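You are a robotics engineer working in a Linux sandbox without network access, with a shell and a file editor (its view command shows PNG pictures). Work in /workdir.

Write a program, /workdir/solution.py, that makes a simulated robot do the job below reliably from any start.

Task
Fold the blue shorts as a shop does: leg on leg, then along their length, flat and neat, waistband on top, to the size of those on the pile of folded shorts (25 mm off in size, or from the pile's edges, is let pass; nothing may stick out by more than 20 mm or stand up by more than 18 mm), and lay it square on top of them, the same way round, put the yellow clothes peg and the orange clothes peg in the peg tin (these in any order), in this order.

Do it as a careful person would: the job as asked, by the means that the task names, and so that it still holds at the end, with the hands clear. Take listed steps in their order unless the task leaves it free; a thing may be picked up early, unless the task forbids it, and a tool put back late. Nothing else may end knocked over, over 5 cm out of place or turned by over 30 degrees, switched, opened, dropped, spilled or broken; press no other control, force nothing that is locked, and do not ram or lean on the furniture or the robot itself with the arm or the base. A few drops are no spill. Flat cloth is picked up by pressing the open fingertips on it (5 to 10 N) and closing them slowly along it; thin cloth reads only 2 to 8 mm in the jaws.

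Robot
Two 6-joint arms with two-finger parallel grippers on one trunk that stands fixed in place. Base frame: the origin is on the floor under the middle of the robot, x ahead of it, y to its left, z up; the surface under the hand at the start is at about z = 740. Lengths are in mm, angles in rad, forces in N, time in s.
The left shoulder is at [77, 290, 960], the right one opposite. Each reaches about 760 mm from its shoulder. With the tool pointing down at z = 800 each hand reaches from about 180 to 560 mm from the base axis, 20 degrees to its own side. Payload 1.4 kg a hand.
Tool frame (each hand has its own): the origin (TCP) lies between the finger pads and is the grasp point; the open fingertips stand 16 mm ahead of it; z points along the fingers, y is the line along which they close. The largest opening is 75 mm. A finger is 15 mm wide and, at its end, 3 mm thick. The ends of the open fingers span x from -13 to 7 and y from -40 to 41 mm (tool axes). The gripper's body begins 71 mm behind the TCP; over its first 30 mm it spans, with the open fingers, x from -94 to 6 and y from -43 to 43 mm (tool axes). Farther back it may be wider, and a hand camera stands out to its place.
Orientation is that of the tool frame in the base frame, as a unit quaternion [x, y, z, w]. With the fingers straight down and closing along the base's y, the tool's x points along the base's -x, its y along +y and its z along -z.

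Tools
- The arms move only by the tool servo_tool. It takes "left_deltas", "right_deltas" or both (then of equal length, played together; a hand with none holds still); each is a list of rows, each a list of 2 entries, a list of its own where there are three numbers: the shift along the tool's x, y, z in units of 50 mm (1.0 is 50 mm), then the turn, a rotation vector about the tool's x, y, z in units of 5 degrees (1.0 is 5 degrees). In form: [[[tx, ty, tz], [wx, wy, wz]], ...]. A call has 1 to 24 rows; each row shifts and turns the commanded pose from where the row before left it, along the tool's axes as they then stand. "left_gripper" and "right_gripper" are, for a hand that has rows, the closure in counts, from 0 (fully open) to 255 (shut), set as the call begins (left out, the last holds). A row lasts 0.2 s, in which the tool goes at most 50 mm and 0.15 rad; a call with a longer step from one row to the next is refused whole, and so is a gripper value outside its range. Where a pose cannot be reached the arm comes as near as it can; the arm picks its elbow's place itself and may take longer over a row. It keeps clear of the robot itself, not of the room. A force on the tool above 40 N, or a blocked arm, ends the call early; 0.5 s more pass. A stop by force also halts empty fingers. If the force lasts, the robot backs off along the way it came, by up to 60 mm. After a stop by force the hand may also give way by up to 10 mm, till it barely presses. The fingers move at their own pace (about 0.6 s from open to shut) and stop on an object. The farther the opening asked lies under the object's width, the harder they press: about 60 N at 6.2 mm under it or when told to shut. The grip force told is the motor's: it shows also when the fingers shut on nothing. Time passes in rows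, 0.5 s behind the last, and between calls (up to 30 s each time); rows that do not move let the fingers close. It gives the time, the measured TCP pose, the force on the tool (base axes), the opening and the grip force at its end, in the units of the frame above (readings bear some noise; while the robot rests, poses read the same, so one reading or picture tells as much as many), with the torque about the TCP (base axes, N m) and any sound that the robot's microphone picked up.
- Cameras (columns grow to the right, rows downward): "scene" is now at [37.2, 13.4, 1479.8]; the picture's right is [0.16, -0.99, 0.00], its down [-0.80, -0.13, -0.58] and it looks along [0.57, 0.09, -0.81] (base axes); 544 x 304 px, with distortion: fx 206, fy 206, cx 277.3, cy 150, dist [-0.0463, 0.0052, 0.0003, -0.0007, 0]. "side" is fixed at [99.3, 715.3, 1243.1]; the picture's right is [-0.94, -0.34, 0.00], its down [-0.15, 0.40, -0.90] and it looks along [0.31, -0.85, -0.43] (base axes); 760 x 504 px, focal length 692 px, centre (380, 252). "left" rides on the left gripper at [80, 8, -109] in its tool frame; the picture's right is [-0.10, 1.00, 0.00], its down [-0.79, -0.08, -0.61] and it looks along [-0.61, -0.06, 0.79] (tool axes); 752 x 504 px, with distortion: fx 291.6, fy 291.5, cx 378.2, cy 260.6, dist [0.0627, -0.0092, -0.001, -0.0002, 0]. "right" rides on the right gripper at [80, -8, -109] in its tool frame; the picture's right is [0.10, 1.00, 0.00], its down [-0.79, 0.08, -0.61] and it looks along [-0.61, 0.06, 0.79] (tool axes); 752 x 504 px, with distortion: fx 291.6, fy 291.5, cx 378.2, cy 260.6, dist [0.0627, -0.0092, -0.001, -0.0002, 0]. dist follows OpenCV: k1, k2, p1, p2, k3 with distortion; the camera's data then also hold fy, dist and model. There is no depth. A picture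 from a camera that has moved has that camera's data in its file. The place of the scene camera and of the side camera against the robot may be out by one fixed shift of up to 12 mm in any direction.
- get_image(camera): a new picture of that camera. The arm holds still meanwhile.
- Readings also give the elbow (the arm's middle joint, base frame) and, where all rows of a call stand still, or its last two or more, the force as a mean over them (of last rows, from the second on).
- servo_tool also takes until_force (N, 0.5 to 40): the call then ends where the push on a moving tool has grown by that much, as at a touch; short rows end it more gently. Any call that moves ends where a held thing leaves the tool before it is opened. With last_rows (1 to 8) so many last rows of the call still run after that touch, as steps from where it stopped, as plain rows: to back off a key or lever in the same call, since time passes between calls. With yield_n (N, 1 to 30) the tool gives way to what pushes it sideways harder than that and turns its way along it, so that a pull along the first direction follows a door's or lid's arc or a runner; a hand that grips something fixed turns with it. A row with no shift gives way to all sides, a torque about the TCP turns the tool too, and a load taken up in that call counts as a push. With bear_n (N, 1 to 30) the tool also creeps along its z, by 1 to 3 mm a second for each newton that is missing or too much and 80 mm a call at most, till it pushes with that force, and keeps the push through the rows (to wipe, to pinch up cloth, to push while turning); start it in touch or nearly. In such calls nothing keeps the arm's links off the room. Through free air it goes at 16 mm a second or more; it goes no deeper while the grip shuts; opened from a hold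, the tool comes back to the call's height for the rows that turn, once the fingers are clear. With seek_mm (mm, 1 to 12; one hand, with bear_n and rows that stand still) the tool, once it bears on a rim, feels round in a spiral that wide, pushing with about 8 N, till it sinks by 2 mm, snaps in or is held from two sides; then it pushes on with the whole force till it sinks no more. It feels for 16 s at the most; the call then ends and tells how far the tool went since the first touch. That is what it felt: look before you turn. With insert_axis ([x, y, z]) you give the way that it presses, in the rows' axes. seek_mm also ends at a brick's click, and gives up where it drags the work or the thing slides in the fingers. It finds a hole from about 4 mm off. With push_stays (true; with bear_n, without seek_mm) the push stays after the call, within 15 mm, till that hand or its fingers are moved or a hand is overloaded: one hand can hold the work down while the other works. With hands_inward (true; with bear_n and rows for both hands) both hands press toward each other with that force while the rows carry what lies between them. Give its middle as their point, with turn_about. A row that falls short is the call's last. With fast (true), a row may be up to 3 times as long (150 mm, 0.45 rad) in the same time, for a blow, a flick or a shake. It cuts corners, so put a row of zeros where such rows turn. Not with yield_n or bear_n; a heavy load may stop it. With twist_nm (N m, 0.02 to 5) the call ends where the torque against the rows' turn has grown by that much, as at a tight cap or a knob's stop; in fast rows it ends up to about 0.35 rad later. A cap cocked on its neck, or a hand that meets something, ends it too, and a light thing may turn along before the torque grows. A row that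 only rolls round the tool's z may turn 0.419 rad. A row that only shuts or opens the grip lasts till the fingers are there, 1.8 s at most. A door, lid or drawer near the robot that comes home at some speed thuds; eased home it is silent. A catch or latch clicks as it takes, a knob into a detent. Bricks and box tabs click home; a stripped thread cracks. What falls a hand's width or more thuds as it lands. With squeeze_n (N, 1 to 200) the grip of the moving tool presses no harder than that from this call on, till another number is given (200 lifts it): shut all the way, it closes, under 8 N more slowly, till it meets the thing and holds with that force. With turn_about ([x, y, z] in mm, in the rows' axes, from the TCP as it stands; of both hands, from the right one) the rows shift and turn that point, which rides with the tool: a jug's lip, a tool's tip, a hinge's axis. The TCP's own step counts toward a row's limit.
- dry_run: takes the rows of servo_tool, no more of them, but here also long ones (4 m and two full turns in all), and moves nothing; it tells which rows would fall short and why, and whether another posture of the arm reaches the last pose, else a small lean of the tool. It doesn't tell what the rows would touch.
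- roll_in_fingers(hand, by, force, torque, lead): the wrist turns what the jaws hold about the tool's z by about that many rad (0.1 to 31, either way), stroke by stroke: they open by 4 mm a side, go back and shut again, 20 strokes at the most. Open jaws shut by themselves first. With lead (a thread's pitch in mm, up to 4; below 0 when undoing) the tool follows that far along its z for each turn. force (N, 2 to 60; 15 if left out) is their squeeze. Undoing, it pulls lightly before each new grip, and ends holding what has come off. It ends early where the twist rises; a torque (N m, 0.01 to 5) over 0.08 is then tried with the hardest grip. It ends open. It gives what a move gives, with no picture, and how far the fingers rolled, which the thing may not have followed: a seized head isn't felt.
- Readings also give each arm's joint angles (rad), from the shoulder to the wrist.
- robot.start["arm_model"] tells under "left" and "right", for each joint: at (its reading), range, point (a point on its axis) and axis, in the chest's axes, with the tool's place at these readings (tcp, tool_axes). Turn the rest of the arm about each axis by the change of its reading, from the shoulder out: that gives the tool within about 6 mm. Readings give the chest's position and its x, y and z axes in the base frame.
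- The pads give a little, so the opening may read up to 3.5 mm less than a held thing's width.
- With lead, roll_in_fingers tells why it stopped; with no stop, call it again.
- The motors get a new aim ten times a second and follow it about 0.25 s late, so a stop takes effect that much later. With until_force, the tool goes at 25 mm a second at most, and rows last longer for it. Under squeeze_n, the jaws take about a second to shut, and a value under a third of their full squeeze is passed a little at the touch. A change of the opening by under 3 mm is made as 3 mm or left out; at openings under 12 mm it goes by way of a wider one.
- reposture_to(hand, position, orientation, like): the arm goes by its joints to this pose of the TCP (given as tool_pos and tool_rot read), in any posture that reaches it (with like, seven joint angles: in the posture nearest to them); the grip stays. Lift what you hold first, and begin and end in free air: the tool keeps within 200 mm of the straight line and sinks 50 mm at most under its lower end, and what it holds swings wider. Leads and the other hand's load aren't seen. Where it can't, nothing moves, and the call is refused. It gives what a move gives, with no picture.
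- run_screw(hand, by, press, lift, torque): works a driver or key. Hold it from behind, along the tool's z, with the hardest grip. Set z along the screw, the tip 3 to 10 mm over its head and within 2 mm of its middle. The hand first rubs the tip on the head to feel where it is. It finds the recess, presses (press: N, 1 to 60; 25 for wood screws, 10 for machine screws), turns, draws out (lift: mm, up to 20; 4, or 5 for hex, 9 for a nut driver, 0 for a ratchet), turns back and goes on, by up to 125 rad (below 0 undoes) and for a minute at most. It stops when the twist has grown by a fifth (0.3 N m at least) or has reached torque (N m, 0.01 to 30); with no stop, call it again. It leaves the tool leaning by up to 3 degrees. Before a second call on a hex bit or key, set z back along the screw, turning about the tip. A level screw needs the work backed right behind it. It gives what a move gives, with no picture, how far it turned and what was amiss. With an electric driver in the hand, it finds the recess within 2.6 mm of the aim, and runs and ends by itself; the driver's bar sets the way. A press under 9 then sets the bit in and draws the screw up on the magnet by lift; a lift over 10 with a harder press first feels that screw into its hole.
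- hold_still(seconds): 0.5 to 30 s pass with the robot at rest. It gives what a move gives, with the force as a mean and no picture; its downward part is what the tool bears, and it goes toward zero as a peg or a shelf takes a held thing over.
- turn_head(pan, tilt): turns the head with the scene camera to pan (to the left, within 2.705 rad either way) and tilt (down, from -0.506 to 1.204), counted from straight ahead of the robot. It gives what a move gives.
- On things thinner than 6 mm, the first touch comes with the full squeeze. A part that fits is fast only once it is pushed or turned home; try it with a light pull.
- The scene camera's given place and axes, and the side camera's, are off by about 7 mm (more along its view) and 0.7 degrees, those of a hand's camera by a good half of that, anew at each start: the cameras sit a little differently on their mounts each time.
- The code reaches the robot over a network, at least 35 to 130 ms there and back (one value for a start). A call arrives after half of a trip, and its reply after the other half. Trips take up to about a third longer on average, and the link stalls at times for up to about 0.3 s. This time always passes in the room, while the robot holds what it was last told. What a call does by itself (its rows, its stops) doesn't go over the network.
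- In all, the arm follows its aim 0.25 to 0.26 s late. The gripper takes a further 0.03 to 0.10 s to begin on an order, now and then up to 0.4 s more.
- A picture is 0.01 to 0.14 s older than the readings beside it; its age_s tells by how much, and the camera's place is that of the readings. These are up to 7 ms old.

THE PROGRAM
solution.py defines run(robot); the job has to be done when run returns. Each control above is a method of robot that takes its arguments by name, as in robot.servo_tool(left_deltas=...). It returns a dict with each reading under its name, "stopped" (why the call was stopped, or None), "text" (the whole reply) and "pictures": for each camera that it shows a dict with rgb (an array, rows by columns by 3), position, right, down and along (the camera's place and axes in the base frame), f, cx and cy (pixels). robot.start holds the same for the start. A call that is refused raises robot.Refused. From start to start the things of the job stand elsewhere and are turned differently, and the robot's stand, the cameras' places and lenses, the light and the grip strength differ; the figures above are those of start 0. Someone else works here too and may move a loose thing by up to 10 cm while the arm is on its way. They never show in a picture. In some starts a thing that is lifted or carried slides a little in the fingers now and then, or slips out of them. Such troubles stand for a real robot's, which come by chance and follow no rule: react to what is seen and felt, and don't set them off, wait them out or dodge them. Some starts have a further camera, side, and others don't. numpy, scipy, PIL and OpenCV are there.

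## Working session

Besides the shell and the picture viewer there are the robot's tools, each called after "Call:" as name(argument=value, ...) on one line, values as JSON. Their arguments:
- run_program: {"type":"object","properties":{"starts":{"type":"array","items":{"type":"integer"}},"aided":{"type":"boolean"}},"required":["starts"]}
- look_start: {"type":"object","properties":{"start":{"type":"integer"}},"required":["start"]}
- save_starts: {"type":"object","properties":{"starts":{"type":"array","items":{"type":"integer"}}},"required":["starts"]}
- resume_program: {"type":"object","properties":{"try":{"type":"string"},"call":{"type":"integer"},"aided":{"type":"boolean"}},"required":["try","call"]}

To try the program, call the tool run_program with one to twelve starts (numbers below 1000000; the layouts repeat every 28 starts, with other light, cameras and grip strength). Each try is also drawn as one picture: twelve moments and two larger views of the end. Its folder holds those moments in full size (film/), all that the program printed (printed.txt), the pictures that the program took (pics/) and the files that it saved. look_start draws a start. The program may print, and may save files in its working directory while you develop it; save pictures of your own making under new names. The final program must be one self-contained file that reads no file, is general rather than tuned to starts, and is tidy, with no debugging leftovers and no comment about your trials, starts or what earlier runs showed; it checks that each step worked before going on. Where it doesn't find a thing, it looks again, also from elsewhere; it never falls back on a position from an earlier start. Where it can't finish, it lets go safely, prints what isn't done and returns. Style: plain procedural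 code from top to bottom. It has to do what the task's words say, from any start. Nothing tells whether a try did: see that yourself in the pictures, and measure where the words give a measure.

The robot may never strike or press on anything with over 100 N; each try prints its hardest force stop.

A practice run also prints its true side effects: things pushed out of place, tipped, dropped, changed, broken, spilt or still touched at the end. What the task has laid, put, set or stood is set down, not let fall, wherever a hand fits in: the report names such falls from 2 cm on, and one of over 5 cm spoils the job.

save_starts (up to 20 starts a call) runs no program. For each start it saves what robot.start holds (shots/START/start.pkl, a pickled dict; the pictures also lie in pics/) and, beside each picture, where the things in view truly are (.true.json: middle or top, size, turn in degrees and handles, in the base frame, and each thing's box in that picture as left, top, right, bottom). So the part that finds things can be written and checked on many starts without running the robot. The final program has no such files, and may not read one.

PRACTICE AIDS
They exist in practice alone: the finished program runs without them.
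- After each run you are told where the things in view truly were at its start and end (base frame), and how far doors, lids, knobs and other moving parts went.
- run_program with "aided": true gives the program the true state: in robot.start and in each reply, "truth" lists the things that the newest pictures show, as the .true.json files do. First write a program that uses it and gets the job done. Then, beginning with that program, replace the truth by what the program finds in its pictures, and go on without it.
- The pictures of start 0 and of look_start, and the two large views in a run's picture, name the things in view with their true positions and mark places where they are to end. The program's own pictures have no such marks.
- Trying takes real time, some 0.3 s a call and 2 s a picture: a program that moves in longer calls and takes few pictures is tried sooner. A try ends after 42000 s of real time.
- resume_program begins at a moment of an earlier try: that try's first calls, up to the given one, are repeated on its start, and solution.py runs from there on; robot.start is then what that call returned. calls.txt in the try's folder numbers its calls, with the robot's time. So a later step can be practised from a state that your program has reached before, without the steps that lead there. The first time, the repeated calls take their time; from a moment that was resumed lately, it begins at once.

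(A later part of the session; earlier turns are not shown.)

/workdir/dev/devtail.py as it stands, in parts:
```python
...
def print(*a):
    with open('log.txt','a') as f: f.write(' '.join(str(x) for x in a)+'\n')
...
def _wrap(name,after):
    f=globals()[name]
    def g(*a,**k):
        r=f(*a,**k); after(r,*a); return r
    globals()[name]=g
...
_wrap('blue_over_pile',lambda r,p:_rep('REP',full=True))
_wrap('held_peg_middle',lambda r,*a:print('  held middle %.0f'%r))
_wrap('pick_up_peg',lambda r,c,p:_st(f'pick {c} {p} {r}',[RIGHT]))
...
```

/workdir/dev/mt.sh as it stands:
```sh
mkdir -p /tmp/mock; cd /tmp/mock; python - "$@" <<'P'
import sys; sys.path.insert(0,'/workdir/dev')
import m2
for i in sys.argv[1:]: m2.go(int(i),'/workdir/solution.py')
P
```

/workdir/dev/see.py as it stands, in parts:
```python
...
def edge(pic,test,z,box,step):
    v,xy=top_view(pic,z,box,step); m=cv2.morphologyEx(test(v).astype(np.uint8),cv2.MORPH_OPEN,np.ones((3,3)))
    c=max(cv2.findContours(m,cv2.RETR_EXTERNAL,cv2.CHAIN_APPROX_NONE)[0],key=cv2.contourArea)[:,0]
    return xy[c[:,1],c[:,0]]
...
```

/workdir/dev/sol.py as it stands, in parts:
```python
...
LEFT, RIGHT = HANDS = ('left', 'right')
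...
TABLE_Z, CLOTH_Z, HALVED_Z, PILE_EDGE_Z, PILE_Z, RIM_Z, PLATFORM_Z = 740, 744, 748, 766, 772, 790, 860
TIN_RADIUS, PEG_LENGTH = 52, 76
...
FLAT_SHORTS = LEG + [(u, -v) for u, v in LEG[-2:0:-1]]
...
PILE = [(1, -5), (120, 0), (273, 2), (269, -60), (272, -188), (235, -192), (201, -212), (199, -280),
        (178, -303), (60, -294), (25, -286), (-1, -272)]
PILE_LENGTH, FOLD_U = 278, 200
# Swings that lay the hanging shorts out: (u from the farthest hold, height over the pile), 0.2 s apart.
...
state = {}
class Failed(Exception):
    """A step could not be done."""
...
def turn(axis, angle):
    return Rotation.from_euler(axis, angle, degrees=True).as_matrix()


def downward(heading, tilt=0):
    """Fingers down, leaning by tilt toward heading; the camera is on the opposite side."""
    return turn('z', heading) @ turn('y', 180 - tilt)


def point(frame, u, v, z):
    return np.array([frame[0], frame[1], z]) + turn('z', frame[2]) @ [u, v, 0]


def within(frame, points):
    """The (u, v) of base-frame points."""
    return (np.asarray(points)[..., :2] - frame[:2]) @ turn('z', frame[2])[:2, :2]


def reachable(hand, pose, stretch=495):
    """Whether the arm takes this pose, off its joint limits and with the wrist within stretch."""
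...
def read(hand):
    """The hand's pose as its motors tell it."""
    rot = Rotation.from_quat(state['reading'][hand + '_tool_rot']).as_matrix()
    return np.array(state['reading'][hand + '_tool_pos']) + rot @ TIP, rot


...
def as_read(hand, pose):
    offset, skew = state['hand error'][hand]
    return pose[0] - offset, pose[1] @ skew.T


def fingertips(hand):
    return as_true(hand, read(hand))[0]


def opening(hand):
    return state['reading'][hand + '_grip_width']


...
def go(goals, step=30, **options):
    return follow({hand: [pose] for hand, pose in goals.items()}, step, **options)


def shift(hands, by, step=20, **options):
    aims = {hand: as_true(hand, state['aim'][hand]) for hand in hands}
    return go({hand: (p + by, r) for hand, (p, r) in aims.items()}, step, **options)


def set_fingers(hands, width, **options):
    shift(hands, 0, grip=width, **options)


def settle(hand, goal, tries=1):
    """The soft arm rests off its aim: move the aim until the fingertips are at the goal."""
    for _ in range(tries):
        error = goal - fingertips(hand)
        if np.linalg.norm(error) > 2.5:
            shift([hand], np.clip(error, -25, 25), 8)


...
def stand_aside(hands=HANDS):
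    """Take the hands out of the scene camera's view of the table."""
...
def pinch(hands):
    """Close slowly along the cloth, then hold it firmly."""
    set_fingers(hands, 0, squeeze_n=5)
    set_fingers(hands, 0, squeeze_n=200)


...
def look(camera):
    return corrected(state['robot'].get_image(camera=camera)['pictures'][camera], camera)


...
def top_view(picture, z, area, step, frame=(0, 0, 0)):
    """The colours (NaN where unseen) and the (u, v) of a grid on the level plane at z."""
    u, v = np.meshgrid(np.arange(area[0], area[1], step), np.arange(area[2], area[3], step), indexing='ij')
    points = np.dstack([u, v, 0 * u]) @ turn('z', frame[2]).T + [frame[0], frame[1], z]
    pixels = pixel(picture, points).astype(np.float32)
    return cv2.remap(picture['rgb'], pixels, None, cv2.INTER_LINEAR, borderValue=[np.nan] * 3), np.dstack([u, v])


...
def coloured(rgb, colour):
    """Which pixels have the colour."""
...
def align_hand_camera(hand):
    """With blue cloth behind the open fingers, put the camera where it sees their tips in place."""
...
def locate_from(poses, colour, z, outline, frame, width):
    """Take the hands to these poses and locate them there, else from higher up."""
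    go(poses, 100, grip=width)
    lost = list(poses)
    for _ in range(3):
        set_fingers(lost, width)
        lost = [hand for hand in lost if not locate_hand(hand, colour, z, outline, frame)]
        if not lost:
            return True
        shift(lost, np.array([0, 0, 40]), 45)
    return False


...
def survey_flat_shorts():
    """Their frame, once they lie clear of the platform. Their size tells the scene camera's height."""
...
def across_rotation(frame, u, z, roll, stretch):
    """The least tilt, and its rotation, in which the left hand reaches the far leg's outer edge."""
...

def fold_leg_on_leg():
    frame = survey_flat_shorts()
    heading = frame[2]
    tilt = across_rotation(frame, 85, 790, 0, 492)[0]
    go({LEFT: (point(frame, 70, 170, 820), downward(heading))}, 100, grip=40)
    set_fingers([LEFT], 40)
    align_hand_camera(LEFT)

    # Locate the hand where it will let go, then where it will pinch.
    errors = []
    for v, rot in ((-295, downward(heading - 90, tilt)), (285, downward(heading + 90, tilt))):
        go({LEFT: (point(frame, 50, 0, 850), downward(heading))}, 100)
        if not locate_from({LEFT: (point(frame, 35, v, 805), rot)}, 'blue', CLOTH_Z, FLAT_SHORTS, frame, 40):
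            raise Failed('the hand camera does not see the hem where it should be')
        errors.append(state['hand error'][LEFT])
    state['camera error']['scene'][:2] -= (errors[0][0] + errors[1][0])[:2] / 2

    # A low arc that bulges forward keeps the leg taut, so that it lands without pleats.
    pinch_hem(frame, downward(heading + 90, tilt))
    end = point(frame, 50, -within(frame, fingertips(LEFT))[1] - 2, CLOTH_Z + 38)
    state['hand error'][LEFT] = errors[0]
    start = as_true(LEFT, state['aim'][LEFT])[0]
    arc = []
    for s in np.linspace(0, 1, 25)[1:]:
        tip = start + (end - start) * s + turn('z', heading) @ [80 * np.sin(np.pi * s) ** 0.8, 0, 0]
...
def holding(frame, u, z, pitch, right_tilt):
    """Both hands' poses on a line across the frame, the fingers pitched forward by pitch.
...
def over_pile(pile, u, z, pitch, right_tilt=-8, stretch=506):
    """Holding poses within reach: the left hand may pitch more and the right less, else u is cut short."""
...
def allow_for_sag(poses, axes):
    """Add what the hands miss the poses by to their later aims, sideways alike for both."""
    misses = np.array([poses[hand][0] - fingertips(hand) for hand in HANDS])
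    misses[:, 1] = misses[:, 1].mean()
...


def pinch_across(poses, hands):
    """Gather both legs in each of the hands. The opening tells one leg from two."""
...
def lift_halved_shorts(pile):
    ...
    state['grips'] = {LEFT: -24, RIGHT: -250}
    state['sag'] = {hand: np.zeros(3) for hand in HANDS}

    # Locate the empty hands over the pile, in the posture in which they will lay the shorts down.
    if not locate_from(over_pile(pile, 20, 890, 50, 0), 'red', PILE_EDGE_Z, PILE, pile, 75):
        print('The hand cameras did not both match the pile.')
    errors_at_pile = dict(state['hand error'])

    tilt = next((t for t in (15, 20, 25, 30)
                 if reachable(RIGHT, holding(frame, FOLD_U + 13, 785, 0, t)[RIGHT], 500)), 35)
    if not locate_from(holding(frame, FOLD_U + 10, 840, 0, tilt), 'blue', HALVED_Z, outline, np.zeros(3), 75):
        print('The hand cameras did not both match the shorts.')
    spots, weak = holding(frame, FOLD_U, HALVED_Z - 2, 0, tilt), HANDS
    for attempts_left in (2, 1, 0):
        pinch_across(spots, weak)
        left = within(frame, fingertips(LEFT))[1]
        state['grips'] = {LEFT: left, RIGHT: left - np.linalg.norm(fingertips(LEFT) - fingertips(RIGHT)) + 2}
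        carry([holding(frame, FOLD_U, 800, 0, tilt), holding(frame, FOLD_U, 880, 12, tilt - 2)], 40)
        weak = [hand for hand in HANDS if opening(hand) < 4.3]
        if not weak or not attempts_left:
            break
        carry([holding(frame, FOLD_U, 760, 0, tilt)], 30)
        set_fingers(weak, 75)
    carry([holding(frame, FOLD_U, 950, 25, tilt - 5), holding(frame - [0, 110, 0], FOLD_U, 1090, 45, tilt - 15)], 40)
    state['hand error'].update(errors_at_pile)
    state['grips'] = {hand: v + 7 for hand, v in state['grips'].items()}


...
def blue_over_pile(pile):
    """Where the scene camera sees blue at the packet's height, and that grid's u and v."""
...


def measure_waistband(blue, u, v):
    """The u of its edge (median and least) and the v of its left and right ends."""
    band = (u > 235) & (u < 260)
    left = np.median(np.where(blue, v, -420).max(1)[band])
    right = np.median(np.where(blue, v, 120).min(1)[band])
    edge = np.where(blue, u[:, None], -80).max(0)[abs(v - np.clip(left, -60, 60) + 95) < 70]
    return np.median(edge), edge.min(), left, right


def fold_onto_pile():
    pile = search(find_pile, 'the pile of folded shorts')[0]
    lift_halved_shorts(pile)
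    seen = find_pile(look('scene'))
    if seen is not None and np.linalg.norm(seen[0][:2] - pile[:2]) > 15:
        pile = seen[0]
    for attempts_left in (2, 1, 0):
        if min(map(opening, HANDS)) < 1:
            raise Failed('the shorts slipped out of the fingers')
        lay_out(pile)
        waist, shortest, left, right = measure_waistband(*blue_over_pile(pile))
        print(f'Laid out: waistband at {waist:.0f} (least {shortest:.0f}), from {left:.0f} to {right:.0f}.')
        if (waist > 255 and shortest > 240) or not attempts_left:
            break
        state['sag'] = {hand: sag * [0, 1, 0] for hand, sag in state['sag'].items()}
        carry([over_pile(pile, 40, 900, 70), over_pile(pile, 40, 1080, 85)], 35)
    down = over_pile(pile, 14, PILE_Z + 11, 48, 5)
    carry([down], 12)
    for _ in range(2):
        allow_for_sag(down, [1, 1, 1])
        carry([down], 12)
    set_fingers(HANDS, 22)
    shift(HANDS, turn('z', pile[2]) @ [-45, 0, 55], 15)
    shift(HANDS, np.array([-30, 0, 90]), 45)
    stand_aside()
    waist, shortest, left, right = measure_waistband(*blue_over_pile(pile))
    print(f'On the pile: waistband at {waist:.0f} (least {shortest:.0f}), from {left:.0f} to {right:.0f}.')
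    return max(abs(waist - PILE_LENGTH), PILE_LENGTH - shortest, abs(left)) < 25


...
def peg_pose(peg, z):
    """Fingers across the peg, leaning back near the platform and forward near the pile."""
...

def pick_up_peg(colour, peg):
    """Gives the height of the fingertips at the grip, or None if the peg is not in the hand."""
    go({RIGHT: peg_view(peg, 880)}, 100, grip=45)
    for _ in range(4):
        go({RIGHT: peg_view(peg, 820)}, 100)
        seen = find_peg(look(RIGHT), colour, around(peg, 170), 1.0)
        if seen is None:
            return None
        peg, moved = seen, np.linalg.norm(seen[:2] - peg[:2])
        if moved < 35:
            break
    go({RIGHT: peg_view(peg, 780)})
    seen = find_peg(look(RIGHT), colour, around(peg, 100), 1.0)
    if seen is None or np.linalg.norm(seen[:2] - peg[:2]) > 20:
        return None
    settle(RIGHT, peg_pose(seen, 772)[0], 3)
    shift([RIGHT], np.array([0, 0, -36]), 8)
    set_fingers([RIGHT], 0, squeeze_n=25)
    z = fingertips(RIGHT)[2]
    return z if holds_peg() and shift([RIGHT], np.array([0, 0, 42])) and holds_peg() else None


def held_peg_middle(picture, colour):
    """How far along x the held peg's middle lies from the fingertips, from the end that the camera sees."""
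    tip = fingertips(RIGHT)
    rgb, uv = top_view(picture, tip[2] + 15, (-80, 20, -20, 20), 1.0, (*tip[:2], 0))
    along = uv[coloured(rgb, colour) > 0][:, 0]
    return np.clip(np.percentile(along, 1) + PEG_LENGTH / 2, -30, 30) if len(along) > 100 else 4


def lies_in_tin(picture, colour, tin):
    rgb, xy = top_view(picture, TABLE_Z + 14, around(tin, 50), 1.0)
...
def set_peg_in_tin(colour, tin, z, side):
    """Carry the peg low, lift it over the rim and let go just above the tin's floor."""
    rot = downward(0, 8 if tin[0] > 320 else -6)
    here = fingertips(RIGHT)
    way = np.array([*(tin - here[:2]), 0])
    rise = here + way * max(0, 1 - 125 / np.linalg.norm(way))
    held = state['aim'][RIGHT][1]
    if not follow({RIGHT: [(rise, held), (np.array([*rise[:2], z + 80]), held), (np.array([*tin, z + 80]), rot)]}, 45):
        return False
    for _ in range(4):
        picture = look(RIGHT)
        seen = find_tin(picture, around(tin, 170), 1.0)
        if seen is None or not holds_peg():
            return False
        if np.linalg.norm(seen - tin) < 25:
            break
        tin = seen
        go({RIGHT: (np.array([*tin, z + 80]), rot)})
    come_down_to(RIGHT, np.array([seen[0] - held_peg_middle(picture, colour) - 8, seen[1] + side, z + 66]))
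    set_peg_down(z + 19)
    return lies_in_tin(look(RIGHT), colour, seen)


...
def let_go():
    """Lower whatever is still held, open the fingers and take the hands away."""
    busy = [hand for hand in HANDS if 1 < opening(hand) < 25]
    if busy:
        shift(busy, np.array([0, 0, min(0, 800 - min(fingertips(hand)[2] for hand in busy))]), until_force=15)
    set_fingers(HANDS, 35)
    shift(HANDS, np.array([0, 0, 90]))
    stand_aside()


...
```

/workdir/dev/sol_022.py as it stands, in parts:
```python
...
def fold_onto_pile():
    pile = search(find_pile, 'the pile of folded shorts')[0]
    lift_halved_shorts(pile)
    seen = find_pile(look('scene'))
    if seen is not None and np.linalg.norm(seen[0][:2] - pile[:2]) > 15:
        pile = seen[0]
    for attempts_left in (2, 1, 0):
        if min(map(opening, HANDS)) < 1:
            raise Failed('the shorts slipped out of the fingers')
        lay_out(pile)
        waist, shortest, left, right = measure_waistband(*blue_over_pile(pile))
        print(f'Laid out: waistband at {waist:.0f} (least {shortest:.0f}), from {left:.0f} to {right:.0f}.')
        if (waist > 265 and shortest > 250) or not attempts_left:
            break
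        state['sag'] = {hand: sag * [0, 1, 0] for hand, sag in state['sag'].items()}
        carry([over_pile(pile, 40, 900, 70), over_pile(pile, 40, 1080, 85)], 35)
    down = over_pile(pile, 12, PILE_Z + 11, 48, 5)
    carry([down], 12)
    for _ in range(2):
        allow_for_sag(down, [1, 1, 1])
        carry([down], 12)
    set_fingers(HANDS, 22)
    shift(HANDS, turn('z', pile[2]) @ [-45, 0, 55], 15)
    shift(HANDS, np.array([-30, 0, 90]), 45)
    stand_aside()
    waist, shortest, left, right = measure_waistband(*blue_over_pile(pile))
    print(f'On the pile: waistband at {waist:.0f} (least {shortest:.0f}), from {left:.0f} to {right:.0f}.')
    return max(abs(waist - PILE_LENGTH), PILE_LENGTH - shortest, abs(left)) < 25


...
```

View /workdir/view/a.png

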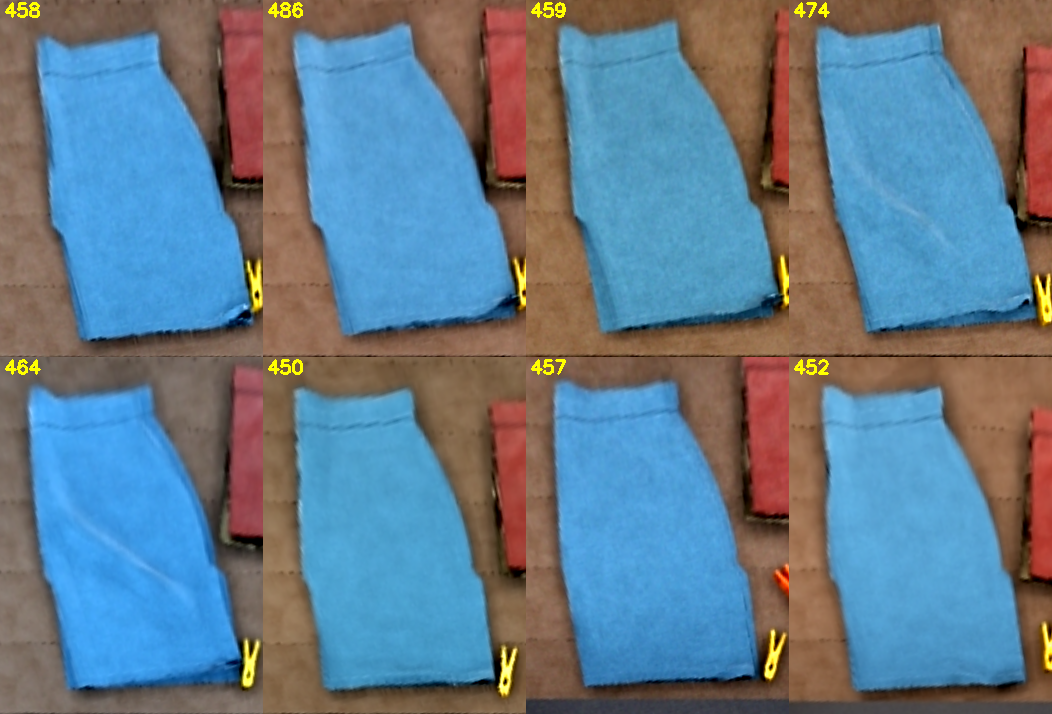

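```bash
cd /workdir/dev; cp sol.py sol_025.py; python - <<'P'
s=open('sol.py').read()
def rep(a,b):
    global s
    assert s.count(a)==1,(s.count(a),a)
    s=s.replace(a,b)
rep('''    """Take the hands to these poses and locate them there, else from higher up."""''','''    """Take the hands to these poses and locate them there, else from higher up and farther back."""''')
rep("shift(lost, np.array([0, 0, 40]), 45)","shift(lost, np.array([-25, 0, 30]), 45)")
rep('''def fold_leg_on_leg():
    frame = survey_flat_shorts()
    heading = frame[2]
    tilt = across_rotation(frame, 85, 790, 0, 492)[0]
    go({LEFT: (point(frame, 70, 170, 820), downward(heading))}, 100, grip=40)
    set_fingers([LEFT], 40)
    align_hand_camera(LEFT)

    # Locate the hand where it will let go, then where it will pinch.
    errors = []
    for v, rot in ((-295, downward(heading - 90, tilt)), (285, downward(heading + 90, tilt))):
        go({LEFT: (point(frame, 50, 0, 850), downward(heading))}, 100)
        if not locate_from({LEFT: (point(frame, 35, v, 805), rot)}, 'blue', CLOTH_Z, FLAT_SHORTS, frame, 40):
            raise Failed('the hand camera does not see the hem where it should be')
        errors.append(state['hand error'][LEFT])
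    state['camera error']['scene'][:2] -= (errors[0][0] + errors[1][0])[:2] / 2
''','''def locate_at_hem(frame, tilt):
    """The left hand's errors where it will let go and where it will pinch, or None."""
    go({LEFT: (point(frame, 70, 170, 820), downward(frame[2]))}, 100, grip=40)
    set_fingers([LEFT], 40)
    align_hand_camera(LEFT)
    errors = []
    for v, rot in ((-295, downward(frame[2] - 90, tilt)), (285, downward(frame[2] + 90, tilt))):
        go({LEFT: (point(frame, 50, 0, 850), downward(frame[2]))}, 100)
        if not locate_from({LEFT: (point(frame, 35, v, 805), rot)}, 'blue', CLOTH_Z, FLAT_SHORTS, frame, 40):
            go({LEFT: (point(frame, 50, 0, 950), downward(frame[2]))}, 100)
            return None
        errors.append(state['hand error'][LEFT])
    return errors


def fold_leg_on_leg():
    for _ in range(3):
        frame = survey_flat_shorts()
        heading, tilt = frame[2], across_rotation(frame, 85, 790, 0, 492)[0]
        errors = locate_at_hem(frame, tilt)
        if errors:
            break
        stand_aside()
    else:
        raise Failed('the hand camera does not see the hem where it should be')
    state['camera error']['scene'][:2] -= (errors[0][0] + errors[1][0])[:2] / 2
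''')
rep('''    tilt = next((t for t in (15, 20, 25, 30)
                 if reachable(RIGHT, holding(frame, FOLD_U + 13, 785, 0, t)[RIGHT], 500)), 35)
    if not locate_from(holding(frame, FOLD_U + 10, 840, 0, tilt), 'blue', HALVED_Z, outline, np.zeros(3), 75):
''','''    tilt = next((t for t in (15, 20, 25, 30)
                 if reachable(RIGHT, as_read(RIGHT, holding(frame, FOLD_U, 835, 0, t)[RIGHT]))), 35)
    if not locate_from(holding(frame, FOLD_U, 835, 0, tilt), 'blue', HALVED_Z, outline, np.zeros(3), 75):
''')
rep('''    for attempts_left in (2, 1, 0):
        pinch_across(spots, weak)
        left = within(frame, fingertips(LEFT))[1]
        state['grips'] = {LEFT: left, RIGHT: left - np.linalg.norm(fingertips(LEFT) - fingertips(RIGHT)) + 2}
''','''    for attempts_left in (2, 1, 0):
        pinch_across(spots, weak)
        # Pinching draws the hands together. Aiming them a little too far apart keeps the fold taut.
        middle = within(frame, (fingertips(LEFT) + fingertips(RIGHT)) / 2)[1]
        state['grips'] = {LEFT: middle + 116, RIGHT: middle - 116}
''')
rep("    state['grips'] = {hand: v + 7 for hand, v in state['grips'].items()}\n","")
rep('''    band = (u > 235) & (u < 260)
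''','''    band = (u > 220) & (u < 245)
''')
rep('''    """The u of its edge (median and least) and the v of its left and right ends."""''','''    """The u of its edge (median and least) and the v of its left end."""''')
rep('''    right = np.median(np.where(blue, v, 120).min(1)[band])
''','')
rep("    return np.median(edge), edge.min(), left, right","    return np.median(edge), edge.min(), left")
rep('''        waist, shortest, left, right = measure_waistband(*blue_over_pile(pile))
        print(f'Laid out: waistband at {waist:.0f} (least {shortest:.0f}), from {left:.0f} to {right:.0f}.')
        if (waist > 255 and shortest > 240) or not attempts_left:
            break
''','''        waist, shortest, left = measure_waistband(*blue_over_pile(pile))
        print(f'Laid out: waistband at {waist:.0f} (least {shortest:.0f}), left edge at {left:.0f}.')
        if (waist > 255 and shortest > 240 and -15 < left < 20) or not attempts_left:
            break
        if shortest > 225:
            state['grips'] = {hand: v - np.clip(0.7 * left, -20, 20) for hand, v in state['grips'].items()}
''')
rep("down = over_pile(pile, 14, PILE_Z + 11, 48, 5)","down = over_pile(pile, 12, PILE_Z + 11, 48, 5)")
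rep("allow_for_sag(down, [1, 1, 1])","allow_for_sag(down, [1, 1, 0.3])")
rep('''    waist, shortest, left, right = measure_waistband(*blue_over_pile(pile))
    print(f'On the pile: waistband at {waist:.0f} (least {shortest:.0f}), from {left:.0f} to {right:.0f}.')
    return max(abs(waist - PILE_LENGTH), PILE_LENGTH - shortest, abs(left)) < 25
''','''    waist, shortest, left = measure_waistband(*blue_over_pile(pile))
    print(f'On the pile: waistband at {waist:.0f} (least {shortest:.0f}), left edge at {left:.0f}.')
    return abs(waist - PILE[2][0]) < 25 and waist - shortest < 25 and abs(left) < 25
''')
rep("PILE_LENGTH, FOLD_U = 278, 200","FOLD_U = 200")
# pegs
rep('''def held_peg_middle(picture, colour):
    """How far along x the held peg's middle lies from the fingertips, from the end that the camera sees."""
    tip = fingertips(RIGHT)
    rgb, uv = top_view(picture, tip[2] + 15, (-80, 20, -20, 20), 1.0, (*tip[:2], 0))
    along = uv[coloured(rgb, colour) > 0][:, 0]
    return np.clip(np.percentile(along, 1) + PEG_LENGTH / 2, -30, 30) if len(along) > 100 else 4


''','')
rep('''def pick_up_peg(colour, peg):''','''def peg_ahead(picture, colour):
    """From the fingertips to the middle of the peg between them, judged by the end that the camera sees."""
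    tip, rot = read(RIGHT)
    heading = np.degrees(np.arctan2(-rot[1, 0], -rot[0, 0]))
    rgb, uv = top_view(picture, tip[2] + 15, (-80, 20, -20, 20), 1.0, (*tip[:2], heading))
    along = uv[coloured(rgb, colour) > 0][:, 0]
    ahead = np.clip(np.percentile(along, 1) + PEG_LENGTH / 2, -35, 30) if len(along) > 100 else 4
    return ahead, turn('z', heading)[:, 0]


def pick_up_peg(colour, peg):''')
rep('''    settle(RIGHT, peg_pose(seen, 772)[0], 3)
    shift([RIGHT], np.array([0, 0, -36]), 8)
    set_fingers([RIGHT], 0, squeeze_n=25)
''','''    goal = peg_pose(seen, 772)[0]
    for attempts_left in (2, 1, 0):
        settle(RIGHT, goal, 3)
        shift([RIGHT], np.array([0, 0, -36]), 8)
        ahead, direction = peg_ahead(look(RIGHT), colour)
        if ahead > -10 or not attempts_left:
            break
        goal += ahead * direction
        shift([RIGHT], np.array([0, 0, 36]))
    set_fingers([RIGHT], 0, squeeze_n=25)
''')
rep("seen[0] - held_peg_middle(picture, colour) - 8","seen[0] - peg_ahead(picture, colour)[0] - 8")
rep('''    busy = [hand for hand in HANDS if 1 < opening(hand) < 25]
    if busy:
        shift(busy, np.array([0, 0, min(0, 800 - min(fingertips(hand)[2] for hand in busy))]), until_force=15)
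''','''    busy = [hand for hand in HANDS if 1 < opening(hand) < 25]
    if busy:
        shift(busy, np.array([0, 0, min(0, 755 - min(fingertips(hand)[2] for hand in busy))]), until_force=18)
''')
open('sol.py','w').write(s)
t=open('devtail.py').read()
t=t.replace("_wrap('held_peg_middle',lambda r,*a:print('  held middle %.0f'%r))","_wrap('peg_ahead',lambda r,*a:print('  peg ahead %.0f'%r[0],'w',opening(RIGHT)))")
open('devtail.py','w').write(t)
P
cat sol.py devtail.py > ../solution.py; bash mt.sh 9 10 16 2>&1 | tail -30; tail -30 /tmp/mock/log.txt | cut -c1-200
```

```text
Traceback (most recent call last):
  File "/workdir/solution.py", line 948, in run
    try: _run(_Dry(robot)); _st('end',[])
         ~~~~^^^^^^^^^^^^^
  File "/workdir/solution.py", line 886, in run
    print('Done:' if step() else 'Not done:', name)
                     ~~~~^^
  File "/workdir/solution.py", line 872, in fold_shorts
    return fold_onto_pile()
  File "/workdir/solution.py", line 720, in fold_onto_pile
    waist, shortest, left = measure_waistband(*blue_over_pile(pile))
    ^^^^^^^^^^^^^^^^^^^^^
ValueError: too many values to unpack (expected 3)

10 t 65 calls 62 pics 13 {'post': (86, 60, 'c'), 'stand': (87, 60, 'c')} ['Traceback (most recent call last):\n  File "/workdir/solution.py", line 948, in run\n    try: _run(_Dry(robot)); _st(\'end\',[])\n         ~~~~^^^^^^^^^^^^^\n  File "/workdir/solution.py", line 886, in run\n    print(\'Done:\' if step() else \'Not done:\', name)\n                     ~~~~^^\n  File "/workdir/solution.py", line 872, in fold_shorts\n    return fold_onto_pile()\n  File "/workdir/solution.py", line 720, in fold_onto_pile\n    waist, shortest, left = measure_waistband(*blue_over_pile(pile))\n    ^^^^^^^^^^^^^^^^^^^^^\nValueError: too many values to unpack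 (expected 3)\n']
Traceback (most recent call last):
  File "/workdir/solution.py", line 948, in run
    try: _run(_Dry(robot)); _st('end',[])
         ~~~~^^^^^^^^^^^^^
  File "/workdir/solution.py", line 886, in run
    print('Done:' if step() else 'Not done:', name)
                     ~~~~^^
  File "/workdir/solution.py", line 872, in fold_shorts
    return fold_onto_pile()
  File "/workdir/solution.py", line 720, in fold_onto_pile
    waist, shortest, left = measure_waistband(*blue_over_pile(pile))
    ^^^^^^^^^^^^^^^^^^^^^
ValueError: too many values to unpack (expected 3)

16 t 66 calls 62 pics 13 {'post': (90, 60, 'c'), 'stand': (81, 61, 'c')} ['Traceback (most recent call last):\n  File "/workdir/solution.py", line 948, in run\n    try: _run(_Dry(robot)); _st(\'end\',[])\n         ~~~~^^^^^^^^^^^^^\n  File "/workdir/solution.py", line 886, in run\n    print(\'Done:\' if step() else \'Not done:\', name)\n                     ~~~~^^\n  File "/workdir/solution.py", line 872, in fold_shorts\n    return fold_onto_pile()\n  File "/workdir/solution.py", line 720, in fold_onto_pile\n    waist, shortest, left = measure_waistband(*blue_over_pile(pile))\n    ^^^^^^^^^^^^^^^^^^^^^\nValueError: too many values to unpack (expected 3)\n']
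Not done: the blue shorts folded square on the pile (cannot find the flat blue shorts)
pick yellow [316.2 -93.2 -11. ] None t=18 | r [ 328 -100  744] d=[0 0 8] Fz=-0 w=7.0
pick yellow [316.2 -93.2 -11. ] None t=28 | r [ 328 -100  744] d=[0 0 8] Fz=-0 w=7.0
pick yellow [316.2 -93.2 -11. ] None t=39 | r [ 328 -100  744] d=[0 0 8] Fz=-0 w=7.0
pick yellow [316.2 -93.2 -11. ] None t=49 | r [ 328 -100  744] d=[0 0 8] Fz=-0 w=7.0
pick yellow [316.2 -93.2 -11. ] None t=59 | r [ 328 -100  744] d=[0 0 8] Fz=-0 w=7.0
Not done: the yellow peg in the tin
pick orange [ 325.7 -155.     7.5] None t=69 | r [ 333 -162  744] d=[0 0 8] Fz=-0 w=7.0
pick orange [ 325.7 -155.     7.5] None t=78 | r [ 333 -162  744] d=[0 0 8] Fz=-0 w=7.0
pick orange [ 325.7 -155.     7.5] None t=88 | r [ 333 -162  744] d=[0 0 8] Fz=-0 w=7.0
pick orange [ 325.7 -155.     7.5] None t=98 | r [ 333 -162  744] d=[0 0 8] Fz=-0 w=7.0
pick orange [ 325.7 -155.     7.5] None t=107 | r [ 333 -162  744] d=[0 0 8] Fz=-0 w=7.0
Not done: the orange peg in the tin
end t=111
```

```bash
cd /workdir/dev; grep -n "measure_waistband" *.py; cat m2.py | head -70
```

```text
m2.py:18:    S.measure_waistband=mp; S.blue_over_pile=lambda p:(S.look('scene'),); S.held_peg_middle=lambda *a:4
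sol.py:702:def measure_waistband(blue, u, v):
sol.py:720:        waist, shortest, left = measure_waistband(*blue_over_pile(pile))
sol.py:737:    waist, shortest, left = measure_waistband(*blue_over_pile(pile))
sol_019.py:642:def measure_waistband(blue, u, v):
sol_019.py:661:        waist, shortest, left, right = measure_waistband(*blue_over_pile(pile))
sol_019.py:676:    waist, shortest, left, right = measure_waistband(*blue_over_pile(pile))
sol_022.py:664:def measure_waistband(blue, u, v):
sol_022.py:683:        waist, shortest, left, right = measure_waistband(*blue_over_pile(pile))
sol_022.py:698:    waist, shortest, left, right = measure_waistband(*blue_over_pile(pile))
sol_025.py:692:def measure_waistband(blue, u, v):
sol_025.py:711:        waist, shortest, left, right = measure_waistband(*blue_over_pile(pile))
sol_025.py:726:    waist, shortest, left, right = measure_waistband(*blue_over_pile(pile))
"""motion smoke test of sol.py with perception stubbed from the truth"""
import sys,os,numpy as np,cam,mock,clr
np.set_printoptions(precision=0,suppress=True,linewidth=200)
def go(i,path='/workdir/dev/sol.py'):
    S=mock.module(path); T=cam.truth(i); r=mock.Mock(i)
    c=np.array(T['blue shorts']['own_corners'])[:2,:2].mean(0); fl=np.array([max(c[0],215),c[1],0.])
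    p=T.get('folded red shorts') or {14:dict(centre=[610,-185],yaw=-88),16:dict(centre=[660,-275],yaw=-88),24:dict(centre=[630,-130],yaw=-88)}[i]; pile=np.array([*S.point((*p['centre'][:2],p['yaw']+90),-139,158,0)[:2],p['yaw']+90])
    peg={k:np.array([*T[k+' clothes peg']['centre'][:2],T[k+' clothes peg']['yaw']]) for k in ('yellow','orange')}
    tin=np.array(T['peg tin']['centre'][:2])
    ol=np.array(S.LEG_ON_LEG,float); e=np.vstack([np.linspace(a,b,30) for a,b in zip(ol,np.roll(ol,-1,0))])+fl[:2]
    S.look=lambda c:(r.get_image(camera=c),None)[1]
    S.find_flat_shorts=lambda p:(fl,1,None); S.find_halved_shorts=lambda p:(fl,1,e); S.find_pile=lambda p:(pile,1,None)
    S.find_peg=lambda p,c,*a:peg[c]; S.find_tin=lambda p,*a:tin; S.hem_in_view=lambda f:True
    S.align_hand_camera=lambda h:S.look(h); S.locate_hand=lambda h,*a:(S.look(h),True)[1]
    n=[0]
    def mp(p):
        n[0]+=1; return (260 if n[0]==1 else 285,270,0,-190)
    S.measure_waistband=mp; S.blue_over_pile=lambda p:(S.look('scene'),); S.held_peg_middle=lambda *a:4
    S.lies_in_tin=lambda *a:False if sys._getframe(1).f_code.co_name=='put_peg_away' else True
    pp=S.pick_up_peg
    def pick(*a):
        r.held=lambda h:20.; return pp(*a)
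    S.pick_up_peg=pick
    out=[]; S.print=lambda *a:out.append(' '.join(map(str,a)))
    S.state['tpile']=pile; S.state['truth']=r.start['truth']; S.run(r); [print(o) for o in out if 'Traceback' in o or os.environ.get('V')]
    print(i,'t',round(r.t),'calls',r.n,'pics',r.np,clr.clearance(r.trace,i),[o for o in out if 'Not' in o]); 
    for w in r.warn: print('     ',w)
    return r
if __name__=='__main__':
    for i in map(int,sys.argv[1:]): go(i)
```

```bash
cd /workdir/dev; sed -i 's/return (260 if n\[0\]==1 else 285,270,0,-190)/return (260 if n[0]==1 else 285,270,25 if n[0]==1 else 0)/; s/S.held_peg_middle=lambda \*a:4/S.peg_ahead=lambda *a:(-15,np.array([1.,0,0]))/' m2.py; bash mt.sh 9 10 16 2>&1 | tail -30 | cut -c1-250
```

```text
9 t 160 calls 148 pics 35 {'post': (61, 67, 'c'), 'stand': (47, 73, 'c')} []
10 t 156 calls 148 pics 35 {'post': (83, 66, 'c'), 'stand': (44, 73, 'c')} []
16 t 156 calls 148 pics 35 {'post': (81, 66, 'c'), 'stand': (43, 69, 'c')} []
```

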